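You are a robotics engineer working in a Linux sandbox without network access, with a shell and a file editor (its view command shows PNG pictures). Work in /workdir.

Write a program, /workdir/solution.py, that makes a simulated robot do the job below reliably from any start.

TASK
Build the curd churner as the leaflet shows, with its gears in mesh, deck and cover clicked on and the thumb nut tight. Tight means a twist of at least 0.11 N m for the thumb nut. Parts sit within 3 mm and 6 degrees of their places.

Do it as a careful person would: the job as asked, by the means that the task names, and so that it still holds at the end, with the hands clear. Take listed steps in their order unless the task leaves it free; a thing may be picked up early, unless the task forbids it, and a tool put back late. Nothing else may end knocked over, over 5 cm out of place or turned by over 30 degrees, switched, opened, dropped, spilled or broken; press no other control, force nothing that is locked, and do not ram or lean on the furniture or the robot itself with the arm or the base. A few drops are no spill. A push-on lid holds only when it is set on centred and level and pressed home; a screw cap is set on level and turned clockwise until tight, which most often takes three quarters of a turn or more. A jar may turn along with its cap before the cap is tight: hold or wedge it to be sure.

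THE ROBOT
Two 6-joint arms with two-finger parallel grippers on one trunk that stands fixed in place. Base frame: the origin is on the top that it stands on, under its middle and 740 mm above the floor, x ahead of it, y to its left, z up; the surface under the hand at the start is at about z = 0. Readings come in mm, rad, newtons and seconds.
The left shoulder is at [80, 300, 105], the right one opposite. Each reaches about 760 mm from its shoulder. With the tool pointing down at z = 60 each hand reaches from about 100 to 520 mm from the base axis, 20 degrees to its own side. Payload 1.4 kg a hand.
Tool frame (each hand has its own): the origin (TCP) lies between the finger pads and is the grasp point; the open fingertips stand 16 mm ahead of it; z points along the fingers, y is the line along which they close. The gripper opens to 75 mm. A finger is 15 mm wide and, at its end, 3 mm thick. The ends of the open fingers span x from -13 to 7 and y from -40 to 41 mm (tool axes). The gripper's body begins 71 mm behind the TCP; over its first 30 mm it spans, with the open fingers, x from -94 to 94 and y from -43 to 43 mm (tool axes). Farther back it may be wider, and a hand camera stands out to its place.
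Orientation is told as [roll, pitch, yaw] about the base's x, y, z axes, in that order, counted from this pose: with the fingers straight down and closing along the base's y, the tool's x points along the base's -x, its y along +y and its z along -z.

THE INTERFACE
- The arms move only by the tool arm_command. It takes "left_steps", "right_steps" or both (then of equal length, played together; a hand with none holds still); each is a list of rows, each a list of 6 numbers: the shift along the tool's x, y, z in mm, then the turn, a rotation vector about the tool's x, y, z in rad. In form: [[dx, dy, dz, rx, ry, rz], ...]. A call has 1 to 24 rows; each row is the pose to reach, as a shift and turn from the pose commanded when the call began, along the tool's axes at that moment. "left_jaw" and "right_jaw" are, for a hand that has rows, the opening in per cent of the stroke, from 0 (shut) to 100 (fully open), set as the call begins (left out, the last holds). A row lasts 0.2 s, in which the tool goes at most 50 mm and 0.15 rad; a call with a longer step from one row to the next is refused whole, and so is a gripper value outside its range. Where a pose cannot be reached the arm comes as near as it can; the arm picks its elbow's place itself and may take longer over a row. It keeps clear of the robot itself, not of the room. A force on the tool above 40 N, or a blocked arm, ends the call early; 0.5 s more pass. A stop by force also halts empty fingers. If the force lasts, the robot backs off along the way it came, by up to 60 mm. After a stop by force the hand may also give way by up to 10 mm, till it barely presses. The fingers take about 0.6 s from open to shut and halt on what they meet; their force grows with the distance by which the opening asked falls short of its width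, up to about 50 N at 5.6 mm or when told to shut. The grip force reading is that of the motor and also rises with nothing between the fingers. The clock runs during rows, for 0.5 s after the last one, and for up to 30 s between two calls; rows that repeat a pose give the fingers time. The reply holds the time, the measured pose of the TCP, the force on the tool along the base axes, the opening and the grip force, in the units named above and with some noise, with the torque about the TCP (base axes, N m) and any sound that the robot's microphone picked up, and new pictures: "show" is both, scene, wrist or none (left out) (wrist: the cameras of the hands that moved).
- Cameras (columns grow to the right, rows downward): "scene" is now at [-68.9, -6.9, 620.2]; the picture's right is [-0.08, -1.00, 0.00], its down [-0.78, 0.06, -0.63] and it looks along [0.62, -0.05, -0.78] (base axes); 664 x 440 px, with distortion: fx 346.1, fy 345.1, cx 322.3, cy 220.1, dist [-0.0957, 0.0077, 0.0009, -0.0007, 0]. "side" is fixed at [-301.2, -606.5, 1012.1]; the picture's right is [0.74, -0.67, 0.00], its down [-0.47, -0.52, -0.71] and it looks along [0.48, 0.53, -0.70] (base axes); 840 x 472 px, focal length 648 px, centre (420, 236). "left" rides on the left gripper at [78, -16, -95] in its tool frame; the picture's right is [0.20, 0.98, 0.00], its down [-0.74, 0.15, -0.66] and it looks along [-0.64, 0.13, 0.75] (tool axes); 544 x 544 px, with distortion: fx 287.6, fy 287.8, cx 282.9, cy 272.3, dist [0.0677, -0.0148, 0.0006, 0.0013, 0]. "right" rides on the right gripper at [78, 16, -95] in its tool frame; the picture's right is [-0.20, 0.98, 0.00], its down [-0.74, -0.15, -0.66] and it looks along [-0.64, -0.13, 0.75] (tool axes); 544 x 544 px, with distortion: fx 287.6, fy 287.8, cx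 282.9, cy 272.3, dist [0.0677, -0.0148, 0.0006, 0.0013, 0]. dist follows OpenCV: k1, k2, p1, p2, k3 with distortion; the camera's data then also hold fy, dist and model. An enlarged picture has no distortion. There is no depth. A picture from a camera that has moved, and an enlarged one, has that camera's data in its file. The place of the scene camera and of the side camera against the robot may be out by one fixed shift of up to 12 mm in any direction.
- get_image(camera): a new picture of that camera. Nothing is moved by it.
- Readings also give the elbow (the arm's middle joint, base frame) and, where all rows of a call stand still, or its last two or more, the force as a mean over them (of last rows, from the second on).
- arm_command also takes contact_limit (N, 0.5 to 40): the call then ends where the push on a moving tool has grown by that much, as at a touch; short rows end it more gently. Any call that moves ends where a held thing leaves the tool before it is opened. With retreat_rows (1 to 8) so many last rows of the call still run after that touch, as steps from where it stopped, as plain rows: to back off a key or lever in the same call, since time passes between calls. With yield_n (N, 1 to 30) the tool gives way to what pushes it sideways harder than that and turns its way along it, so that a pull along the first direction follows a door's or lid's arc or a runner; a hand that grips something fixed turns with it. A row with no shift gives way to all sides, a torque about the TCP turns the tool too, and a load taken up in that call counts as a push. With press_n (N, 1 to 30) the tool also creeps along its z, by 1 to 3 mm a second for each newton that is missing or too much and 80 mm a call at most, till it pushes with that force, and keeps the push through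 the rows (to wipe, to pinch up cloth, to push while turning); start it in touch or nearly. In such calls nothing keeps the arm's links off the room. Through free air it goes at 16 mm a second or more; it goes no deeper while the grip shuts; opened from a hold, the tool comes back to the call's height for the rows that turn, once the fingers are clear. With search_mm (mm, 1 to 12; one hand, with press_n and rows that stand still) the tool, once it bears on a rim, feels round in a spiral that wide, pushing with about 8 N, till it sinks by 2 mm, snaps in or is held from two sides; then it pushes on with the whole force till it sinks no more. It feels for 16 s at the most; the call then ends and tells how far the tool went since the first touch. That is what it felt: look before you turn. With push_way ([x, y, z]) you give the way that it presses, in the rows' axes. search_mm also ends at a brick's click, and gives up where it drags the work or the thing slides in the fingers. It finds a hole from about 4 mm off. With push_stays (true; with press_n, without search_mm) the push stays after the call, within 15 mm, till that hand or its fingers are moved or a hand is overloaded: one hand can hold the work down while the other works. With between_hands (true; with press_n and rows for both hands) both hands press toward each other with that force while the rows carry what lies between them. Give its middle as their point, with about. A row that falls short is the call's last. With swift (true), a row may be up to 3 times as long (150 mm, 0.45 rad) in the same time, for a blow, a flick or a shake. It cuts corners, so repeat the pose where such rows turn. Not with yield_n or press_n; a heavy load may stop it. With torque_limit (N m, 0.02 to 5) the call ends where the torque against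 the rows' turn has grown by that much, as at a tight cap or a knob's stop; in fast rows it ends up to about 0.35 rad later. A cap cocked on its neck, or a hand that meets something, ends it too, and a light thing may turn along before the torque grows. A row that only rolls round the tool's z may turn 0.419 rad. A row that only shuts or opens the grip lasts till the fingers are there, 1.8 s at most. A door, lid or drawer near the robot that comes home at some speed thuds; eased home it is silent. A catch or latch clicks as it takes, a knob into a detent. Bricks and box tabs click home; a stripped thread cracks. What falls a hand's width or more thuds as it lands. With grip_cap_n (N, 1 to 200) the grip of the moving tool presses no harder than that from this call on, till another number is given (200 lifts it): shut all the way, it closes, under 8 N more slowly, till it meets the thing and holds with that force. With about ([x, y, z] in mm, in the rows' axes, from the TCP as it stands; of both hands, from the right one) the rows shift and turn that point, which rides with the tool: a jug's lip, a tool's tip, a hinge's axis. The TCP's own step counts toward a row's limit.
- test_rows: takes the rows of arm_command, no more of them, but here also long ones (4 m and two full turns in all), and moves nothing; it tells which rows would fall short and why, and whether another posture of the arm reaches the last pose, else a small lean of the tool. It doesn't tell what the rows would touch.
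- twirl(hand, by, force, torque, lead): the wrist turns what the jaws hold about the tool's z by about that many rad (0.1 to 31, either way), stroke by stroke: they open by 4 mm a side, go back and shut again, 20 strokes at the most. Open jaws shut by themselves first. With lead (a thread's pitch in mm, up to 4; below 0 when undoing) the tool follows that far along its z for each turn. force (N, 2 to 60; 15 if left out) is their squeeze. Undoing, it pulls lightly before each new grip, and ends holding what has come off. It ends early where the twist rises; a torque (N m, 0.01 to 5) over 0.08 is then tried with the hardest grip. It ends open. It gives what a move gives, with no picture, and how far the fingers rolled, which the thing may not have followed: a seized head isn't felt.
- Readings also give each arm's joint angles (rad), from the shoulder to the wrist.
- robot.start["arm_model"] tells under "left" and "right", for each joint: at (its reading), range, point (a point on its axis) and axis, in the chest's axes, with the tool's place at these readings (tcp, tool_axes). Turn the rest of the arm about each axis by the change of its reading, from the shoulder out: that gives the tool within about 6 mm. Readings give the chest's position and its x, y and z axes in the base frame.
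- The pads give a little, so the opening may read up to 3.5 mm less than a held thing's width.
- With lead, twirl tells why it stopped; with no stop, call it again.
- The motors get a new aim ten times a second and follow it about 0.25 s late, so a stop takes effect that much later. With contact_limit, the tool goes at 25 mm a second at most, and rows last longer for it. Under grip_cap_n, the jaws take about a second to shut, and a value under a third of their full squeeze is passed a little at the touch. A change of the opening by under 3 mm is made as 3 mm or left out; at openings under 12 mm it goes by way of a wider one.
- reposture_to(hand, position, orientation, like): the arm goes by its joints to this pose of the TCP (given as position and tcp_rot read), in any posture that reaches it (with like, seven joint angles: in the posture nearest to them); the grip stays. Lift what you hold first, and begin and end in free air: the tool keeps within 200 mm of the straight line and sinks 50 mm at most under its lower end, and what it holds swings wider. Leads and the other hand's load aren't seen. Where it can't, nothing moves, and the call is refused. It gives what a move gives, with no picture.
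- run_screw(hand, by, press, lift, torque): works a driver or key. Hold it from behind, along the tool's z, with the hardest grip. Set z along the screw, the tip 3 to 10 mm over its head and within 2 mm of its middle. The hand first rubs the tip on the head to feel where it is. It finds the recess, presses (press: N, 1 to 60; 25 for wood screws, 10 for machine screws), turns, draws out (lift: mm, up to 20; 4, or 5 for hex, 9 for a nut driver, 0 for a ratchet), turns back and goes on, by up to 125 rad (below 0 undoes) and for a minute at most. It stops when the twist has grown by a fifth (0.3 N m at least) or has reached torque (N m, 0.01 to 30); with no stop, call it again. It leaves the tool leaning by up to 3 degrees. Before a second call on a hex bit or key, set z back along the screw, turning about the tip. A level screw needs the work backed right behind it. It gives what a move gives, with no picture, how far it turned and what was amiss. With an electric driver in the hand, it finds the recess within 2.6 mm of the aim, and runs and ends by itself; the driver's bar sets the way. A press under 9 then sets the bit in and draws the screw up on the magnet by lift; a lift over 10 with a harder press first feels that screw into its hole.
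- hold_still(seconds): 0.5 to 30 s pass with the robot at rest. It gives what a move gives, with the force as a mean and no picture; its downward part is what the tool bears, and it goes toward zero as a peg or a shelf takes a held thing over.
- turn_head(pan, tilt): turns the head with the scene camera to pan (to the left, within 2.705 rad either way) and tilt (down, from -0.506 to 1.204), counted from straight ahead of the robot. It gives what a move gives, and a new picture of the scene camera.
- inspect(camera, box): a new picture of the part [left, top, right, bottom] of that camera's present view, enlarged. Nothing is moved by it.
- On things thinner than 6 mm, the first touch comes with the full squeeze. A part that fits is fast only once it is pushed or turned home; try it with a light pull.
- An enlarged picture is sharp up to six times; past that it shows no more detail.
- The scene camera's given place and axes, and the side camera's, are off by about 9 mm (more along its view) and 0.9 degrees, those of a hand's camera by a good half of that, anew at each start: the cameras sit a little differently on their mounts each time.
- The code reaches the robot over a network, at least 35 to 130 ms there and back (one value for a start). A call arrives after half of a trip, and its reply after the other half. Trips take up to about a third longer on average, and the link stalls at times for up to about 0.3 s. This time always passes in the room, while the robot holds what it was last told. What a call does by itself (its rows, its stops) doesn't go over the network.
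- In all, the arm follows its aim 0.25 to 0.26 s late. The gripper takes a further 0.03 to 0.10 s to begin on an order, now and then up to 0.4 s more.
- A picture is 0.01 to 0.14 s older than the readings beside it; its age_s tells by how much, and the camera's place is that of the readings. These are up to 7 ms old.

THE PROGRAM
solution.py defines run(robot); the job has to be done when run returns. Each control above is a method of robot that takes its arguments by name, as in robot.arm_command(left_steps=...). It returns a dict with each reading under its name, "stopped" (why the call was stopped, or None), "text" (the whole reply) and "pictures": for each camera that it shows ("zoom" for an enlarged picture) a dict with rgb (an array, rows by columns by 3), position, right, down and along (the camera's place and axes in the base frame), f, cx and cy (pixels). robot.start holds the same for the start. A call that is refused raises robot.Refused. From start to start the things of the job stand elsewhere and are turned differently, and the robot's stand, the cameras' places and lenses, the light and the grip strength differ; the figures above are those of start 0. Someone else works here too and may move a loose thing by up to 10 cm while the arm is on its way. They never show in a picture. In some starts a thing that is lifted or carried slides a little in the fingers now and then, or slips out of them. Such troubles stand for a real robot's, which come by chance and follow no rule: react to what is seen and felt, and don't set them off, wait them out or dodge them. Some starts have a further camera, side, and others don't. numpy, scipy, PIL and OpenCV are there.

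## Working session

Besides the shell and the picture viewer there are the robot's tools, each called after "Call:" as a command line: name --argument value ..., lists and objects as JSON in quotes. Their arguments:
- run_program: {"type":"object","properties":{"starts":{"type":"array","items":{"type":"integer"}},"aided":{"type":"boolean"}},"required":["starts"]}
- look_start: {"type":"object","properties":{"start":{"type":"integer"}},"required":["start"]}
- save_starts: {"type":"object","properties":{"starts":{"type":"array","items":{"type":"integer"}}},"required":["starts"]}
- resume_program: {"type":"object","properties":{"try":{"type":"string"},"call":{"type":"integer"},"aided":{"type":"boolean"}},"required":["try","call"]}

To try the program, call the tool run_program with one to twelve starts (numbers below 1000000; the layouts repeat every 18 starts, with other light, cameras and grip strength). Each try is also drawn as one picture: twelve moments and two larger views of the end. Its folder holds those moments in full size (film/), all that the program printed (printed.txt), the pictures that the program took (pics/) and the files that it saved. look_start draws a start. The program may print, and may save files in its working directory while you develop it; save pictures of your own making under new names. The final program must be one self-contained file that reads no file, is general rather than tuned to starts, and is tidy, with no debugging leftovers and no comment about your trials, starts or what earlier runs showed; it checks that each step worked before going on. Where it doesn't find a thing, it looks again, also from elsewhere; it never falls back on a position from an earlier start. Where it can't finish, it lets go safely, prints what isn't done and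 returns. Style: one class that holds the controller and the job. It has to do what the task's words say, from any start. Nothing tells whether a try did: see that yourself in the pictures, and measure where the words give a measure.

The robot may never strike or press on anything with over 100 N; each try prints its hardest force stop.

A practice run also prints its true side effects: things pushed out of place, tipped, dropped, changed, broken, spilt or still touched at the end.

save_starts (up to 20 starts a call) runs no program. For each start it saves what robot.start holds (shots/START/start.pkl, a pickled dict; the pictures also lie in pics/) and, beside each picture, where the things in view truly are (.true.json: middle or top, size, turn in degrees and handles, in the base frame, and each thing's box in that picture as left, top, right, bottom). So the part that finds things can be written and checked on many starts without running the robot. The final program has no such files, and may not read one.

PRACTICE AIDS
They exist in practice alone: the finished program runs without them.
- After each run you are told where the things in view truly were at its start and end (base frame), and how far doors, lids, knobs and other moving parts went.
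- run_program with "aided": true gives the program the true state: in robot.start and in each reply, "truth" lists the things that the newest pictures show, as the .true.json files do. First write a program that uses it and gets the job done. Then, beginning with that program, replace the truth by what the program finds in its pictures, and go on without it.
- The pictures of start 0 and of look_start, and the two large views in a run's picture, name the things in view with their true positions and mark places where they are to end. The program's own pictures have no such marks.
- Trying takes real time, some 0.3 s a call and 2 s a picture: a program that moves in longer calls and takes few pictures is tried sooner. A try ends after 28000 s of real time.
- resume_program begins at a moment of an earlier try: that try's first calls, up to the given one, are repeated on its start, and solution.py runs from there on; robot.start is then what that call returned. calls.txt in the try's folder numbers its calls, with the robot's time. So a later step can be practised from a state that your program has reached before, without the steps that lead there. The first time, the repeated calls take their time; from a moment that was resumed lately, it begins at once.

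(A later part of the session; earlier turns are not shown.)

View /workdir/v/a.png

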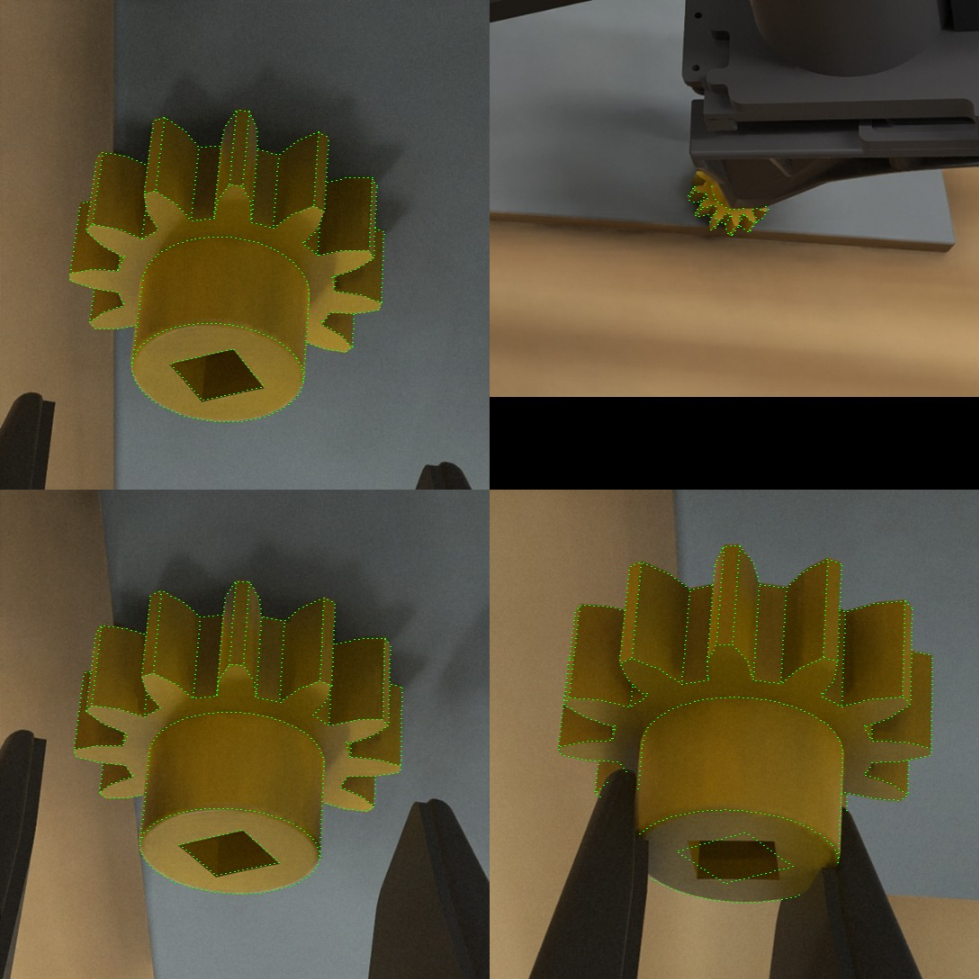

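```bash
cd /workdir && ls && wc -l job.py plan.py find.py shapes.py kin.py vis.py harness.py
```

```text
__pycache__
au.py
ba.py
c1.py
c2.py
c3.py
d1.py
d2.py
d3.py
d4.py
dev.py
ed.py
ex.py
f1.py
f2.py
f3.py
fake.py
find.py
find_v1.py
g1.py
geo.py
harness.py
job.py
job_v1.py
job_v35.py
job_v41.py
kin.py
kt.py
lay.pkl
lay0.pkl
lay1.pkl
lay10.pkl
lay11.pkl
lay12.pkl
lay13.pkl
lay14.pkl
lay15.pkl
lay16.pkl
lay17.pkl
lay2.pkl
lay3.pkl
lay4.pkl
lay5.pkl
lay6.pkl
lay7.pkl
lay8.pkl
lay9.pkl
lg.sh
lib.py
lo.sh
pics
plan.py
plan_v1.py
plan_v41.py
q1.py
q2.py
q3.py
rec.py
replay.py
rp.py
runs
sc.py
sc2.py
sc3.py
sc4.py
shapes.py
shapes_v1.py
shots
sim.py
solution.py
st.py
start0
t1.py
t10.py
t11.py
t12.py
t13.py
t2.py
t20.py
t21.py
t22.py
t3.py
t3a.txt
t3b.py
t3b.txt
t3c.py
t3d.py
t4.py
t5.py
t6.py
t7.py
t8.py
t9.py
tile.py
v
vis.py
   942 job.py
   194 plan.py
   279 find.py
   140 shapes.py
   131 kin.py
   286 vis.py
    73 harness.py
  2045 total
```

```bash
cd /workdir && sed -n 1,420p job.py
```

```text
from plan import *

FINE = (2.5, 2, 1.5, 1, 0.8, 0.6, 0.5, 0.4, 0.4)
SOUGHT = (DECK, JAR, BIG_GEAR, CRANK, COVER, NUT, SMALL_GEAR, BEATER)
THREAD = 6.0  # mm that the nut runs down its post, one a turn
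TIGHT = 0.36  # N m, as read; the wrist's own friction makes up to 0.15 of that


def gate(height, mouth=(0, 0, 0), radius=0.0, tilt=0.0, aside=0.0, twist=0.0):
    """A place, so high above its seat, where a part has to find its way onto something.

    Where no chamfer leads it, the hole at mouth (part's frame) is offered tilted and a little aside, so that
    its low edge catches and centres it. With twist, the part is turned to and fro till it drops (degrees)."""
    return Record(height=height, mouth=np.array(mouth, float), radius=radius, tilt=np.radians(tilt), aside=aside,
                  twist=np.radians(twist))


def step(kind, place, over, gates, yaws=(0,), stray=0):
    """A step of the leaflet, in the jar's frame.

    over: the height above its seat at which the part is free to move sideways; yaws: how it may be turned there;
    stray: how far it may turn by itself afterwards (degrees)."""
    return Record(kind=kind, place=place, over=over, gates=gates, yaws=np.radians(yaws),
                  stray=np.radians(stray), clicks=kind is DECK or kind is COVER, part=None, seat=None)


def leaflet():
    """The steps in their order. The yaws are those at which the gears' teeth fall between each other."""
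    sides = [(pin, phase + np.arange(0, 360, 30)) for pin, phase in zip(PINS, (17.24, 12.76))]
    return [*(step(BEATER, (*pin, 7), 69, [gate(14)], yaws, 45) for pin, yaws in sides),
            step(DECK, (0, 0, 64.1), 33, [gate(19.6), gate(5.5, (0, 0, 0), 62, 1.8, 1.8)]),
            *(step(SMALL_GEAR, (*pin, 74.6), 24, [gate(15.5, twist=10)], yaws, 15) for pin, yaws in sides),
            step(BIG_GEAR, (*POST, 74.6), 62, [gate(55.5), gate(45.5), gate(8, twist=3)],
                 np.array([0, 4, 9, 13, 17, 22]) * 360 / 26, 30),
            step(COVER, (0, 0, 89.8), 48,
                 [gate(25.6), gate(14.8, (*POST, 4.4), 9, 6.5, 0.9), gate(4.4, (*POST, 0), twist=1.2)]),
            step(CRANK, (*POST, 109.05), 28, [gate(10.8, (0, 0, 0), 8, 8, 0.9, 4)], stray=25),
            step(NUT, (*POST, 126.4), 12, [gate(3.7)], np.arange(0, 360, 15))]


class Trouble(Exception):
    """Something did not go as planned."""


def read_pose(reply, hand):
    return frame(reply[hand + '_position'], Rotation.from_euler('xyz', reply[hand + '_tcp_rot']).as_matrix() @ DOWN)


class Churner:
    """Builds the churner. Poses are 4 x 4 matrices in mm, in a base frame that is set right by the work board."""

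    def __init__(self, robot):
        self.robot, self.reply, self.heard = robot, robot.start, ''
        self.arms = [new_arm(robot.start, hand) for hand in ('left', 'right')]
        self.lenses = dict(robot.start['pictures'])
        for arm in self.arms:
            arm.ordered = read_pose(robot.start, arm.hand)
            arm.mount = inverse(arm.ordered) @ as_view(self.lenses[arm.hand]).read
            arm.joints, arm.sag, arm.stick = joints_for(arm, arm.ordered), np.zeros(6), STICTION.copy()
            arm.side, arm.held, arm.watching = np.sign(arm.points[0, 1]), None, False
        self.steps, self.loose, self.jar, self.board, self.tight = leaflet(), [], None, None, False
        self.heading, self.tried = np.zeros(3), []
        self.take(robot.start)

    # Moving the arms

    def ask(self, control, **arguments):
        try:
            return getattr(self.robot, control)(**arguments)
        except self.robot.Refused as refusal:
            raise Trouble('%s was refused: %s' % (control, refusal))

    def take(self, reply):
        """Take in the readings of a reply."""
        self.reply = reply
        self.heard += ''.join(line for line in reply['text'].split('\n') if line.startswith('heard'))
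        if reply.get('stopped'): self.note('STOPPED', reply['stopped'][:90])  # dev
        if 'heard' in reply['text']: self.note([line for line in reply['text'].split('\n') if line.startswith('heard')][0])  # dev
        for arm in self.arms:
            joints = joints_for(arm, read_pose(reply, arm.hand))
            moved = np.where(np.abs(joints - arm.joints) > 0.003, joints - arm.joints, 0)
            arm.ways = np.where(moved != 0, np.sign(moved), arm.ways)
            forget(arm, np.linalg.norm(moved))
            arm.joints, arm.opening = joints, reply[arm.hand + '_opening']

    def tool(self, arm):
        return true_tool(arm, arm.joints)

    def other(self, arm):
        return self.arms[arm is self.arms[0]]

    def reposture(self, arm, joints):
        """Give the arm an absolute aim, so that its commanded pose is known."""
        goal = chain(arm, np.clip(joints, *(arm.limits + [[0.04], [-0.04]])))[0]
        angles = Rotation.from_matrix(goal[:3, :3] @ DOWN).as_euler('xyz')
        self.take(self.ask('reposture_to', hand=arm.hand, position=goal[:3, 3].tolist(), orientation=angles.tolist()))
        arm.ordered = goal

    def drive(self, arm, aims, opening=None, **options):
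        """Send the joints' aims as rows. Returns whether they ended at the torque asked; other stops are trouble."""
        if not np.isfinite(aims).all():
            raise Trouble('the %s hand cannot reach its goal' % arm.hand)
        poses, longest = [arm.ordered], np.array([45, 0.14]) * (2.5 if options.get('swift') else 1)
        for aim in aims:
            last, step = poses[-1], offset(chain(arm, np.clip(aim, *(arm.limits + [[0.04], [-0.04]])))[0], poses[-1])
            count = int((np.linalg.norm(step.reshape(2, 3), axis=1) / longest).max()) + 1
            poses += [nudged(last, step * part / count) for part in range(1, count + 1)]
        if opening is not None:
            options[arm.hand + '_jaw'] = float(np.clip(opening / 0.75, 0, 100))
        for first in range(1, len(poses), 24):
            steps = [inverse(arm.ordered) @ pose for pose in poses[first:first + 24]]
            options[arm.hand + '_steps'] = [[*step[:3, 3].tolist(), *rotvec(step).tolist()] for step in steps]
            self.take(self.ask('arm_command', **options))
            arm.ordered, why = arm.ordered @ steps[-1], self.reply['stopped']
            if 'out of reach' in self.reply['text']:
                self.note('SHORT', [line for line in self.reply['text'].split('\n') if 'out of reach' in line][0][-110:])  # dev
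                arm.ordered = read_pose(self.reply, arm.hand)
                self.reposture(arm, joints_for(arm, poses[first - 1]))
                raise Trouble('the %s hand does not get through' % arm.hand)
            if why:
                arm.ordered = read_pose(self.reply, arm.hand)
                self.reposture(arm, arm.joints + arm.sag)
                if 'torque grew' in why:
                    return True
                raise Trouble(why)
        return False

    def follow(self, arm, path, free=True, pushes=0, **options):
        """Lead the joints' readings along a path, making up for their sag and friction; pushes add to the aims."""
        wanted, ways, aims = arm.joints, np.zeros(6), []
        for joints in path:
            moving = ~(np.abs(joints - wanted) < 0.0012)
            ways = np.where(moving, np.sign(joints - wanted), ways)
            wanted = np.where(moving, joints, wanted)
            aims.append(wanted + arm.sag + ways * arm.stick)
        stopped = self.drive(arm, np.array(aims) + pushes, **options)
        if free:
            short = np.clip(wanted - arm.joints, -0.012, 0.012) * np.abs(ways)
            arm.sag = np.clip(arm.sag + 0.3 * short, -0.05, 0.05)
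            arm.stick = np.clip(arm.stick + 0.12 * short * ways, 0.4 * STICTION, 3 * STICTION)
        return stopped

    def swing(self, arm, goal, **options):
        """Move all joints evenly to their goal, easing in and out."""
        count = int(np.abs((goal - arm.joints) * [1, 1, 1, 0.8, 0.7, 0.6]).max() / 0.055) + 4
        parts = (1 - np.cos(np.linspace(0, np.pi, count + 1)[1:])) / 2
        self.follow(arm, arm.joints + np.outer(parts, goal - arm.joints), **options)

    def glide(self, arm, goal, pace=8.0, **options):
        """Move the tool straight to its true goal, by about so many mm a row, leaning where the wrist needs it."""
        start = self.tool(arm)
        step = offset(goal, start)
        count = int(max(np.linalg.norm(step[:3]), 150 * np.linalg.norm(step[3:])) / pace) + 2
        tools = between(arm, start, goal, np.sin(np.linspace(0, np.pi / 2, count + 1)[1:]))
        self.follow(arm, readings_for(arm, tools, arm.joints), **options)

    def home_in(self, arm, goal, point, allowed=(0.5, 0.5, 1.2, 0.01, 0.01, 0.012), tries=4):
        """Bring the tool to its goal, judged at a point in the tool's frame, by moving as few joints as serve."""
        for _ in range(tries):
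            miss = offset(goal @ frame(point), self.tool(arm) @ frame(point)) / allowed
            if np.abs(miss).max() < 1:
                break
            tool, points, axes = chain(arm, arm.joints)
            slopes = (np.c_[np.cross(axes, carry(tool, point) - points), axes] / allowed).T
            choices = []
            for code in range(1, 64):
                used = slopes * (code >> np.arange(6) & 1)
                step = np.linalg.solve(used.T @ used + 1e-6 * np.eye(6), used.T @ miss)
                if not (np.abs(step[used.any(0)]) < 0.0013).any():
                    choices.append((np.sum((miss - used @ step) ** 2) + np.sum((0.0018 * used) ** 2), code, step))
            if choices:
                self.follow(arm, [arm.joints + min(choices)[2]] * 2)

    def route(self, arm, start, goal, opening):
        """The lowest clear way between two poses, as the two raised poses between which the joints move evenly."""
        load = carry(arm.grip, skin(arm.held.kind)) if arm.held else np.zeros((0, 3))
        balls = np.r_[hand_balls(arm, opening), finger_balls(opening / 2), finger_balls(0),
                      np.c_[load, np.full(len(load), 2)]]
        things = self.obstacles(arm.held) + [self.board] + [body(UNKNOWN, self.board.pose)] * bool(self.missing())
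        best = Record(gap=3, ends=None)
        for room, height in product((35, 70, 8), np.arange(min(start[2, 3], goal[2, 3]), 320, 10)):
            ends = np.array([aloft(arm, pose, height, opening, room) for pose in (start, goal)])
            first, last = readings_for(arm, ends, arm.joints)
            if np.isfinite(last - first).all():
                path = np.linspace(first, last, int(np.abs(last - first).max() / 0.03) + 2)
                tools = [true_tool(arm, joints) for joints in path]
                for pose, end in zip((start, goal), ends):
                    if np.linalg.norm((end - pose)[:2, 3]) > 1:
                        tools += list(between(arm, pose, end, (0.25, 0.5, 0.75)))
                gap = min(clearance(np.array(tools), balls, things).min(), self_gap(arm, path, opening, load).min() + 8)
                if gap > best.gap + 0.1:
                    best = Record(gap=gap, ends=ends)
                if gap > 14:
                    break
        if best.ends is None:
            raise Trouble('there is no clear way for the %s hand' % arm.hand)
        if best.gap < 14: self.note('ROUTE', best.gap)  # dev
        return best.ends

    def travel(self, arm, goal, opening=None):
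        """Go up as far as needed, across, and down to a goal."""
        start, arm.watching = self.tool(arm), False
        first, last = self.route(arm, start, goal, max(arm.opening, opening or 0))
        if np.linalg.norm(offset(first, start)[:3]) > 1:
            self.glide(arm, first, 12)
        self.swing(arm, readings_for(arm, last, arm.joints), opening=opening)
        if np.linalg.norm(offset(last, goal)[:3]) > 1:
            self.glide(arm, goal, 10)

    def park(self, arm):
        """Take a hand out of the way and out of sight."""
        rest = joints_for(arm, pointing([-20, 600 * arm.side, 230], 1.83 * arm.side, 0.45))
        if np.abs(arm.joints - rest).max() > 0.1:
            if self.board is None:
                self.swing(arm, rest)
            else:
                self.travel(arm, true_tool(arm, rest))

    def watch(self, arm):
        """Bring a free hand to where its camera sees the jar from the side."""
        if not arm.watching:
            place = self.jar.pose[:3, 3] + [0, 230 * arm.side, 160]
            self.travel(arm, eased(arm, pointing(place, -arm.side * np.pi / 2, 0.45)), 75)
            arm.watching = True

    def jaws(self, arm, opening):
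        self.drive(arm, [joints_for(arm, arm.ordered)] * 4, opening=opening)

    def press(self, arm, force, point):
        """Push straight down through a point with so many newtons, and ease off again."""
        lead = force * lead_for_push(arm, arm.joints, point)
        lead += arm.stick * np.clip(lead / arm.stick, -1, 1)
        rest = arm.joints + arm.sag
        self.drive(arm, rest + np.outer([0.2, 0.4, 0.6, 0.8, 1, 1], lead))
        self.note('press', force, self.reply[arm.hand + '_contact_force'])  # dev
        self.drive(arm, rest + np.outer([0.6, 0.3, 0.1], lead))
        forget(arm, force / 20)

    # Seeing

    def enlarge(self, camera, box):
        """An enlarged picture of a box, given in shares of the camera's view."""
        size = np.tile(self.lenses[camera]['rgb'].shape[1::-1], 2)
        return self.ask('inspect', camera=camera, box=np.round(box * size).astype(int).tolist())['pictures']['zoom']

    def zoom(self, camera, sights, margin):
        """An enlarged picture around some lines of sight (camera axes), with a margin in radians."""
        lens = self.lenses[camera]
        size = np.array(lens['rgb'].shape[1::-1])
        matrix = np.array([[lens['f'], 0, lens['cx']], [0, lens.get('fy', lens['f']), lens['cy']], [0, 0, 1]])
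        flat = np.clip(sights[:, :2] / np.maximum(sights[:, 2:], 1e-3), -1.3, 1.3)
        pixels = cv2.projectPoints(np.c_[flat, np.ones(len(flat))], np.zeros(3), np.zeros(3), matrix,
                                   np.array(lens.get('dist', np.zeros(5)), float))[0][:, 0]
        low, high = (pixels.min(0) - margin * lens['f']) / size, (pixels.max(0) + margin * lens['f']) / size
        half = np.clip((high - low).max(), 1 / 6, 1) / 2
        centre = np.clip((low + high) / 2, half, 1 - half)
        return self.enlarge(camera, np.r_[centre - half, centre + half])

    def mosaic(self, camera, lefts, tops, share, focal):
        boxes = [np.array([left, top, left + share, top + share]) for top in tops for left in lefts]
        return stitched([self.enlarge(camera, box) for box in boxes], focal)

    def panorama(self):
        """A sharp view of the whole work top."""
        return as_view(self.mosaic('scene', np.linspace(0, 0.7, 4), (0.29, 0.53), 0.3, 1100), self.head)

    def scene_view(self, things):
        points = np.concatenate([carry(thing.pose, thing.shape.points) for thing in things])
        return as_view(self.zoom('scene', carry(inverse(self.head.pose), points), 0.03), self.head)

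    def hand_view(self, arm, thing, rig=None, margin=0.04):
        """A hand's view of a thing; its camera stands fixed unless a rig is given."""
        rig = rig or rig_at(self.tool(arm) @ true_mount(arm))
        doubt = 0 if rig.info is None else np.trace(np.linalg.inv(rig.info)[3:, 3:]) ** 0.5
        sights = carry(inverse(rig.pose) @ thing.pose, thing.kind.hull)
        return as_view(self.zoom(arm.hand, sights, margin + 2 * doubt), rig)

    def hand_rig(self, arm):
        """The hand's camera, as loose as the arm's errors are in doubt."""
        forget(arm, 0.05)
        camera, slopes = camera_slopes(arm, arm.joints)
        return rig_at(camera, np.linalg.inv(slopes @ arm.doubt @ slopes.T), slopes=slopes)

    def things(self, *but):
        churner = [self.jar] + [step.part for step in self.steps if step.part] if self.jar else []
        return [thing for thing in churner + self.loose + self.pegs if not any(thing is other for other in but)]

    def obstacles(self, *but):
        backdrop = body(BACKDROP, self.board.pose @ frame((0, 160, -BOARD_TOP), turn(-X * 0.5)))
        return self.things(*but) + [body(STOCK, self.board.pose), backdrop]

    def blinds(self, *but):
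        """All that may hide something: the things, and the robot itself."""
        hands = [blind(shape, self.tool(arm)) for arm in self.arms
                 for shape in (fingers(arm.opening, FINGER), HOUSING, BRACKET)]
        return self.things(*but) + hands + [blind(limbs(arm)) for arm in self.arms]

    def casing(self):
        """The jar with what is clicked onto it, as one kind of thing."""
        parts = [body(JAR, frame())] + [body(step.kind, step.seat) for step in self.steps if step.part and step.clicks]
        shape = merged(parts, frame())
        return Record(**{**vars(JAR), 'shape': shape, 'hull': shape.points, 'mark': (0, 0, 45 if parts[1:] else 6)})

    def place_jar(self, pose):
        self.jar, self.heading = body(JAR, levelled(pose, BOARD_TOP)), pose[:3, 0]
        for step in self.steps:
            if step.part:
                step.part.pose = self.jar.pose @ step.seat

    def missing(self):
        """The kinds of the things whose places are not known, one for each thing."""
        counts = [sum(step.kind is kind and not step.part for step in self.steps) + (kind is JAR and not self.jar)
                  - sum(thing.kind is kind for thing in self.loose) for kind in SOUGHT]
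        return [kind for kind, count in zip(SOUGHT, counts) for _ in range(count)]

    def get_bearings(self):
        """Turn the head to the work, and set its camera right by the board. Returns its view of the work top."""
        self.take(self.ask('turn_head', pan=0.08, tilt=0.98))
        self.lenses['scene'], self.head = self.reply['pictures']['scene'], None
        view = self.panorama()
        self.head, seen = loosen(view.rig, 12, 0.9), sight_board(view)
        board = loosen(body(BOARD, levelled(view.read @ seen, BOARD_TOP)), [200, 200, 0.01], [0.001, 0.001, 20])
        self.head.pose = board.pose @ inverse(seen)
        settle([view], [board], (3, 3, 3, 2.5, 2, 2, 1.5, 1, 1))
        self.note('board', agreement(view, board)[0], offset(self.head.pose, view.read) * [1, 1, 1, 57, 57, 57])  # dev
        if agreement(view, board)[0] < 0.25:
            raise Trouble('the work board is not seen')
        self.board, self.head.info, board.info = board, None, None
        self.pegs = [body(PEG, board.pose @ frame((*peg, 0))) for peg in PEGS]
        return view

    def survey(self, view, fallen):
        """Seek the missing things in a view of the work top; after trouble, also as they may lie after a fall."""
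        masks, free = colour_masks(view, self.board), work_area(view)
        for sought in self.missing():
            blinds = self.blinds(*self.pegs)
            for part in blinds:
                free &= 1 - cv2.dilate(silhouette(view, part), np.ones((7, 7)))
            looks = self.casing() if sought is JAR else sought
            mask = masks[sought.colour] & free
            share, thing = best_candidate(view, looks, mask, self.board, self.loose, blinds, fallen)
            self.note('found', sought.name, share, *([] if thing is None else [middle(thing), np.degrees(tilt_of(thing.pose))]))  # dev
            if share > 0.5 and sought is JAR:
                self.place_jar(thing.pose @ spin(Z * np.pi * (thing.pose[:3, 0] @ self.heading < 0)))
            elif share > 0.5:
                self.loose.append(thing)
        self.show([view], self.things(), 'survey', 0)  # dev

    def search(self):
        """Seek what the head does not see with the hands' cameras."""
        for bearing in (-0.4, 0.4, -1.1):
            for arm in self.arms:
                if self.missing() and arm.held is None:
                    place = arm.points[0] * [1, 1, 0] + turn(Z * bearing * arm.side) @ [200, 0, 190]
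                    self.travel(arm, eased(arm, pointing(place, bearing * arm.side)), 75)
                    picture = self.mosaic(arm.hand, (0, 0.45), (0, 0.45), 0.55, 520)
                    self.survey(as_view(picture, rig_at(self.tool(arm) @ true_mount(arm))), True)
                    self.park(arm)
        if self.missing():
            raise Trouble('the %s is not found' % self.missing()[0].name)

    def find_fingers(self, arm):
        """Learn how the hand's camera sits on the hand from where it sees the open fingers."""
        mount, slopes = true_mount(arm), np.eye(len(arm.errors))[MOUNT]
        rig = rig_at(mount, np.linalg.inv(arm.doubt[MOUNT, MOUNT]))
        tips, sight = body(kind('fingers', fingers(75), []), frame()), unit(TIP * Z - mount[:3, 3])
        view = as_view(self.zoom(arm.hand, carry(inverse(mount), fingers(75, FINGER[3:]).points), 0.1), rig)
        seen = matches(view, tips, [frame(sight * depth) for depth in range(-16, 17, 4)], 16, (), 0.8)
        share = place_camera(view, tips, seen[:5], FINE)
        self.show([view], [tips], 'fingers', offset(rig.pose, mount) * [1, 1, 1, 57, 57, 57])  # dev
        if share > 0.5:
            learn(arm, slopes, offset(rig.pose, mount), rig.doubt)
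        return share > 0.5

    def find_arm(self, arm):
        """Learn an arm's errors from where its camera sees everything on the board."""
        world = body(kind('world', merged([self.board, *self.things()], self.board.pose), []), self.board.pose)
        world.kind.hull, rig = JAR.hull, self.hand_rig(arm)
        view = as_view(self.enlarge(arm.hand, np.array([0, 0, 1, 1])), rig)
        hand = [blind(fingers(arm.opening, FINGER), self.tool(arm))]
        draws = np.random.default_rng(0).normal(size=(30, 6)) @ np.linalg.cholesky(np.linalg.inv(rig.info)).T
        poses = [rig.guess @ inverse(nudged(rig.guess, draw)) @ world.pose for draw in [np.zeros(6), *draws]]
        seen = matches(view, world, poses, 35, hand, 3)
        share = place_camera(view, world, seen[:5], (10, 8, 6, 5, 4, 3, *FINE[:6]), riders=hand)
        hand = [blind(hand[0].shape, rig.pose @ inverse(true_mount(arm)))]
        settle([view], [loosen(world, 0.7, 0.15)], FINE[3:], hand)
        self.show([view], [world], 'world', offset(rig.pose, rig.guess) * [1, 1, 1, 57, 57, 57], hand)  # dev
        if share > 0.55:
            learn(arm, rig.slopes, offset(rig.pose, rig.guess), rig.doubt)
        return share > 0.55

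    def get_ready(self):
        """Clear the view, find everything, and learn how each arm differs from its readings."""
        for arm in self.arms:
            for x, y in ((380, 300), (300, 500), (150, 550)):
                joints = joints_for(arm, pointing([x, y * arm.side, 175], np.arctan2((y - 300) * arm.side, x - 80), 0.3))
                self.reposture(arm, joints)
                self.jaws(arm, 75)
                if self.find_fingers(arm):
                    break
            else:
                raise Trouble('the %s hand does not see its fingers' % arm.hand)
            self.park(arm)
        self.survey(self.get_bearings(), False)
        centre = (self.jar or self.board).pose[:3, 3]
        for arm in self.arms:
            way, seen = unit((centre - arm.points[0]) * [1, 1, 0]), 0
            for back, height, yaw in ((60, 170, 0), (60, 140, 0.8), (60, 140, -0.8), (120, 170, -0.4), (120, 170, 0.4),
                                      (170, 150, 0)):
                if seen < 3:
                    tool = pointing(centre - back * way + height * Z, np.arctan2(way[1], way[0]) + yaw, 0.2)
                    self.swing(arm, readings_for(arm, eased(arm, tool), arm.joints))
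                    seen += self.find_arm(arm)
            if not seen:
                raise Trouble('the %s hand does not find its place' % arm.hand)
            self.park(arm)
        self.search()

    def check_grip(self, arm):
        """Measure how the held thing sits between the fingers. Returns it."""
```

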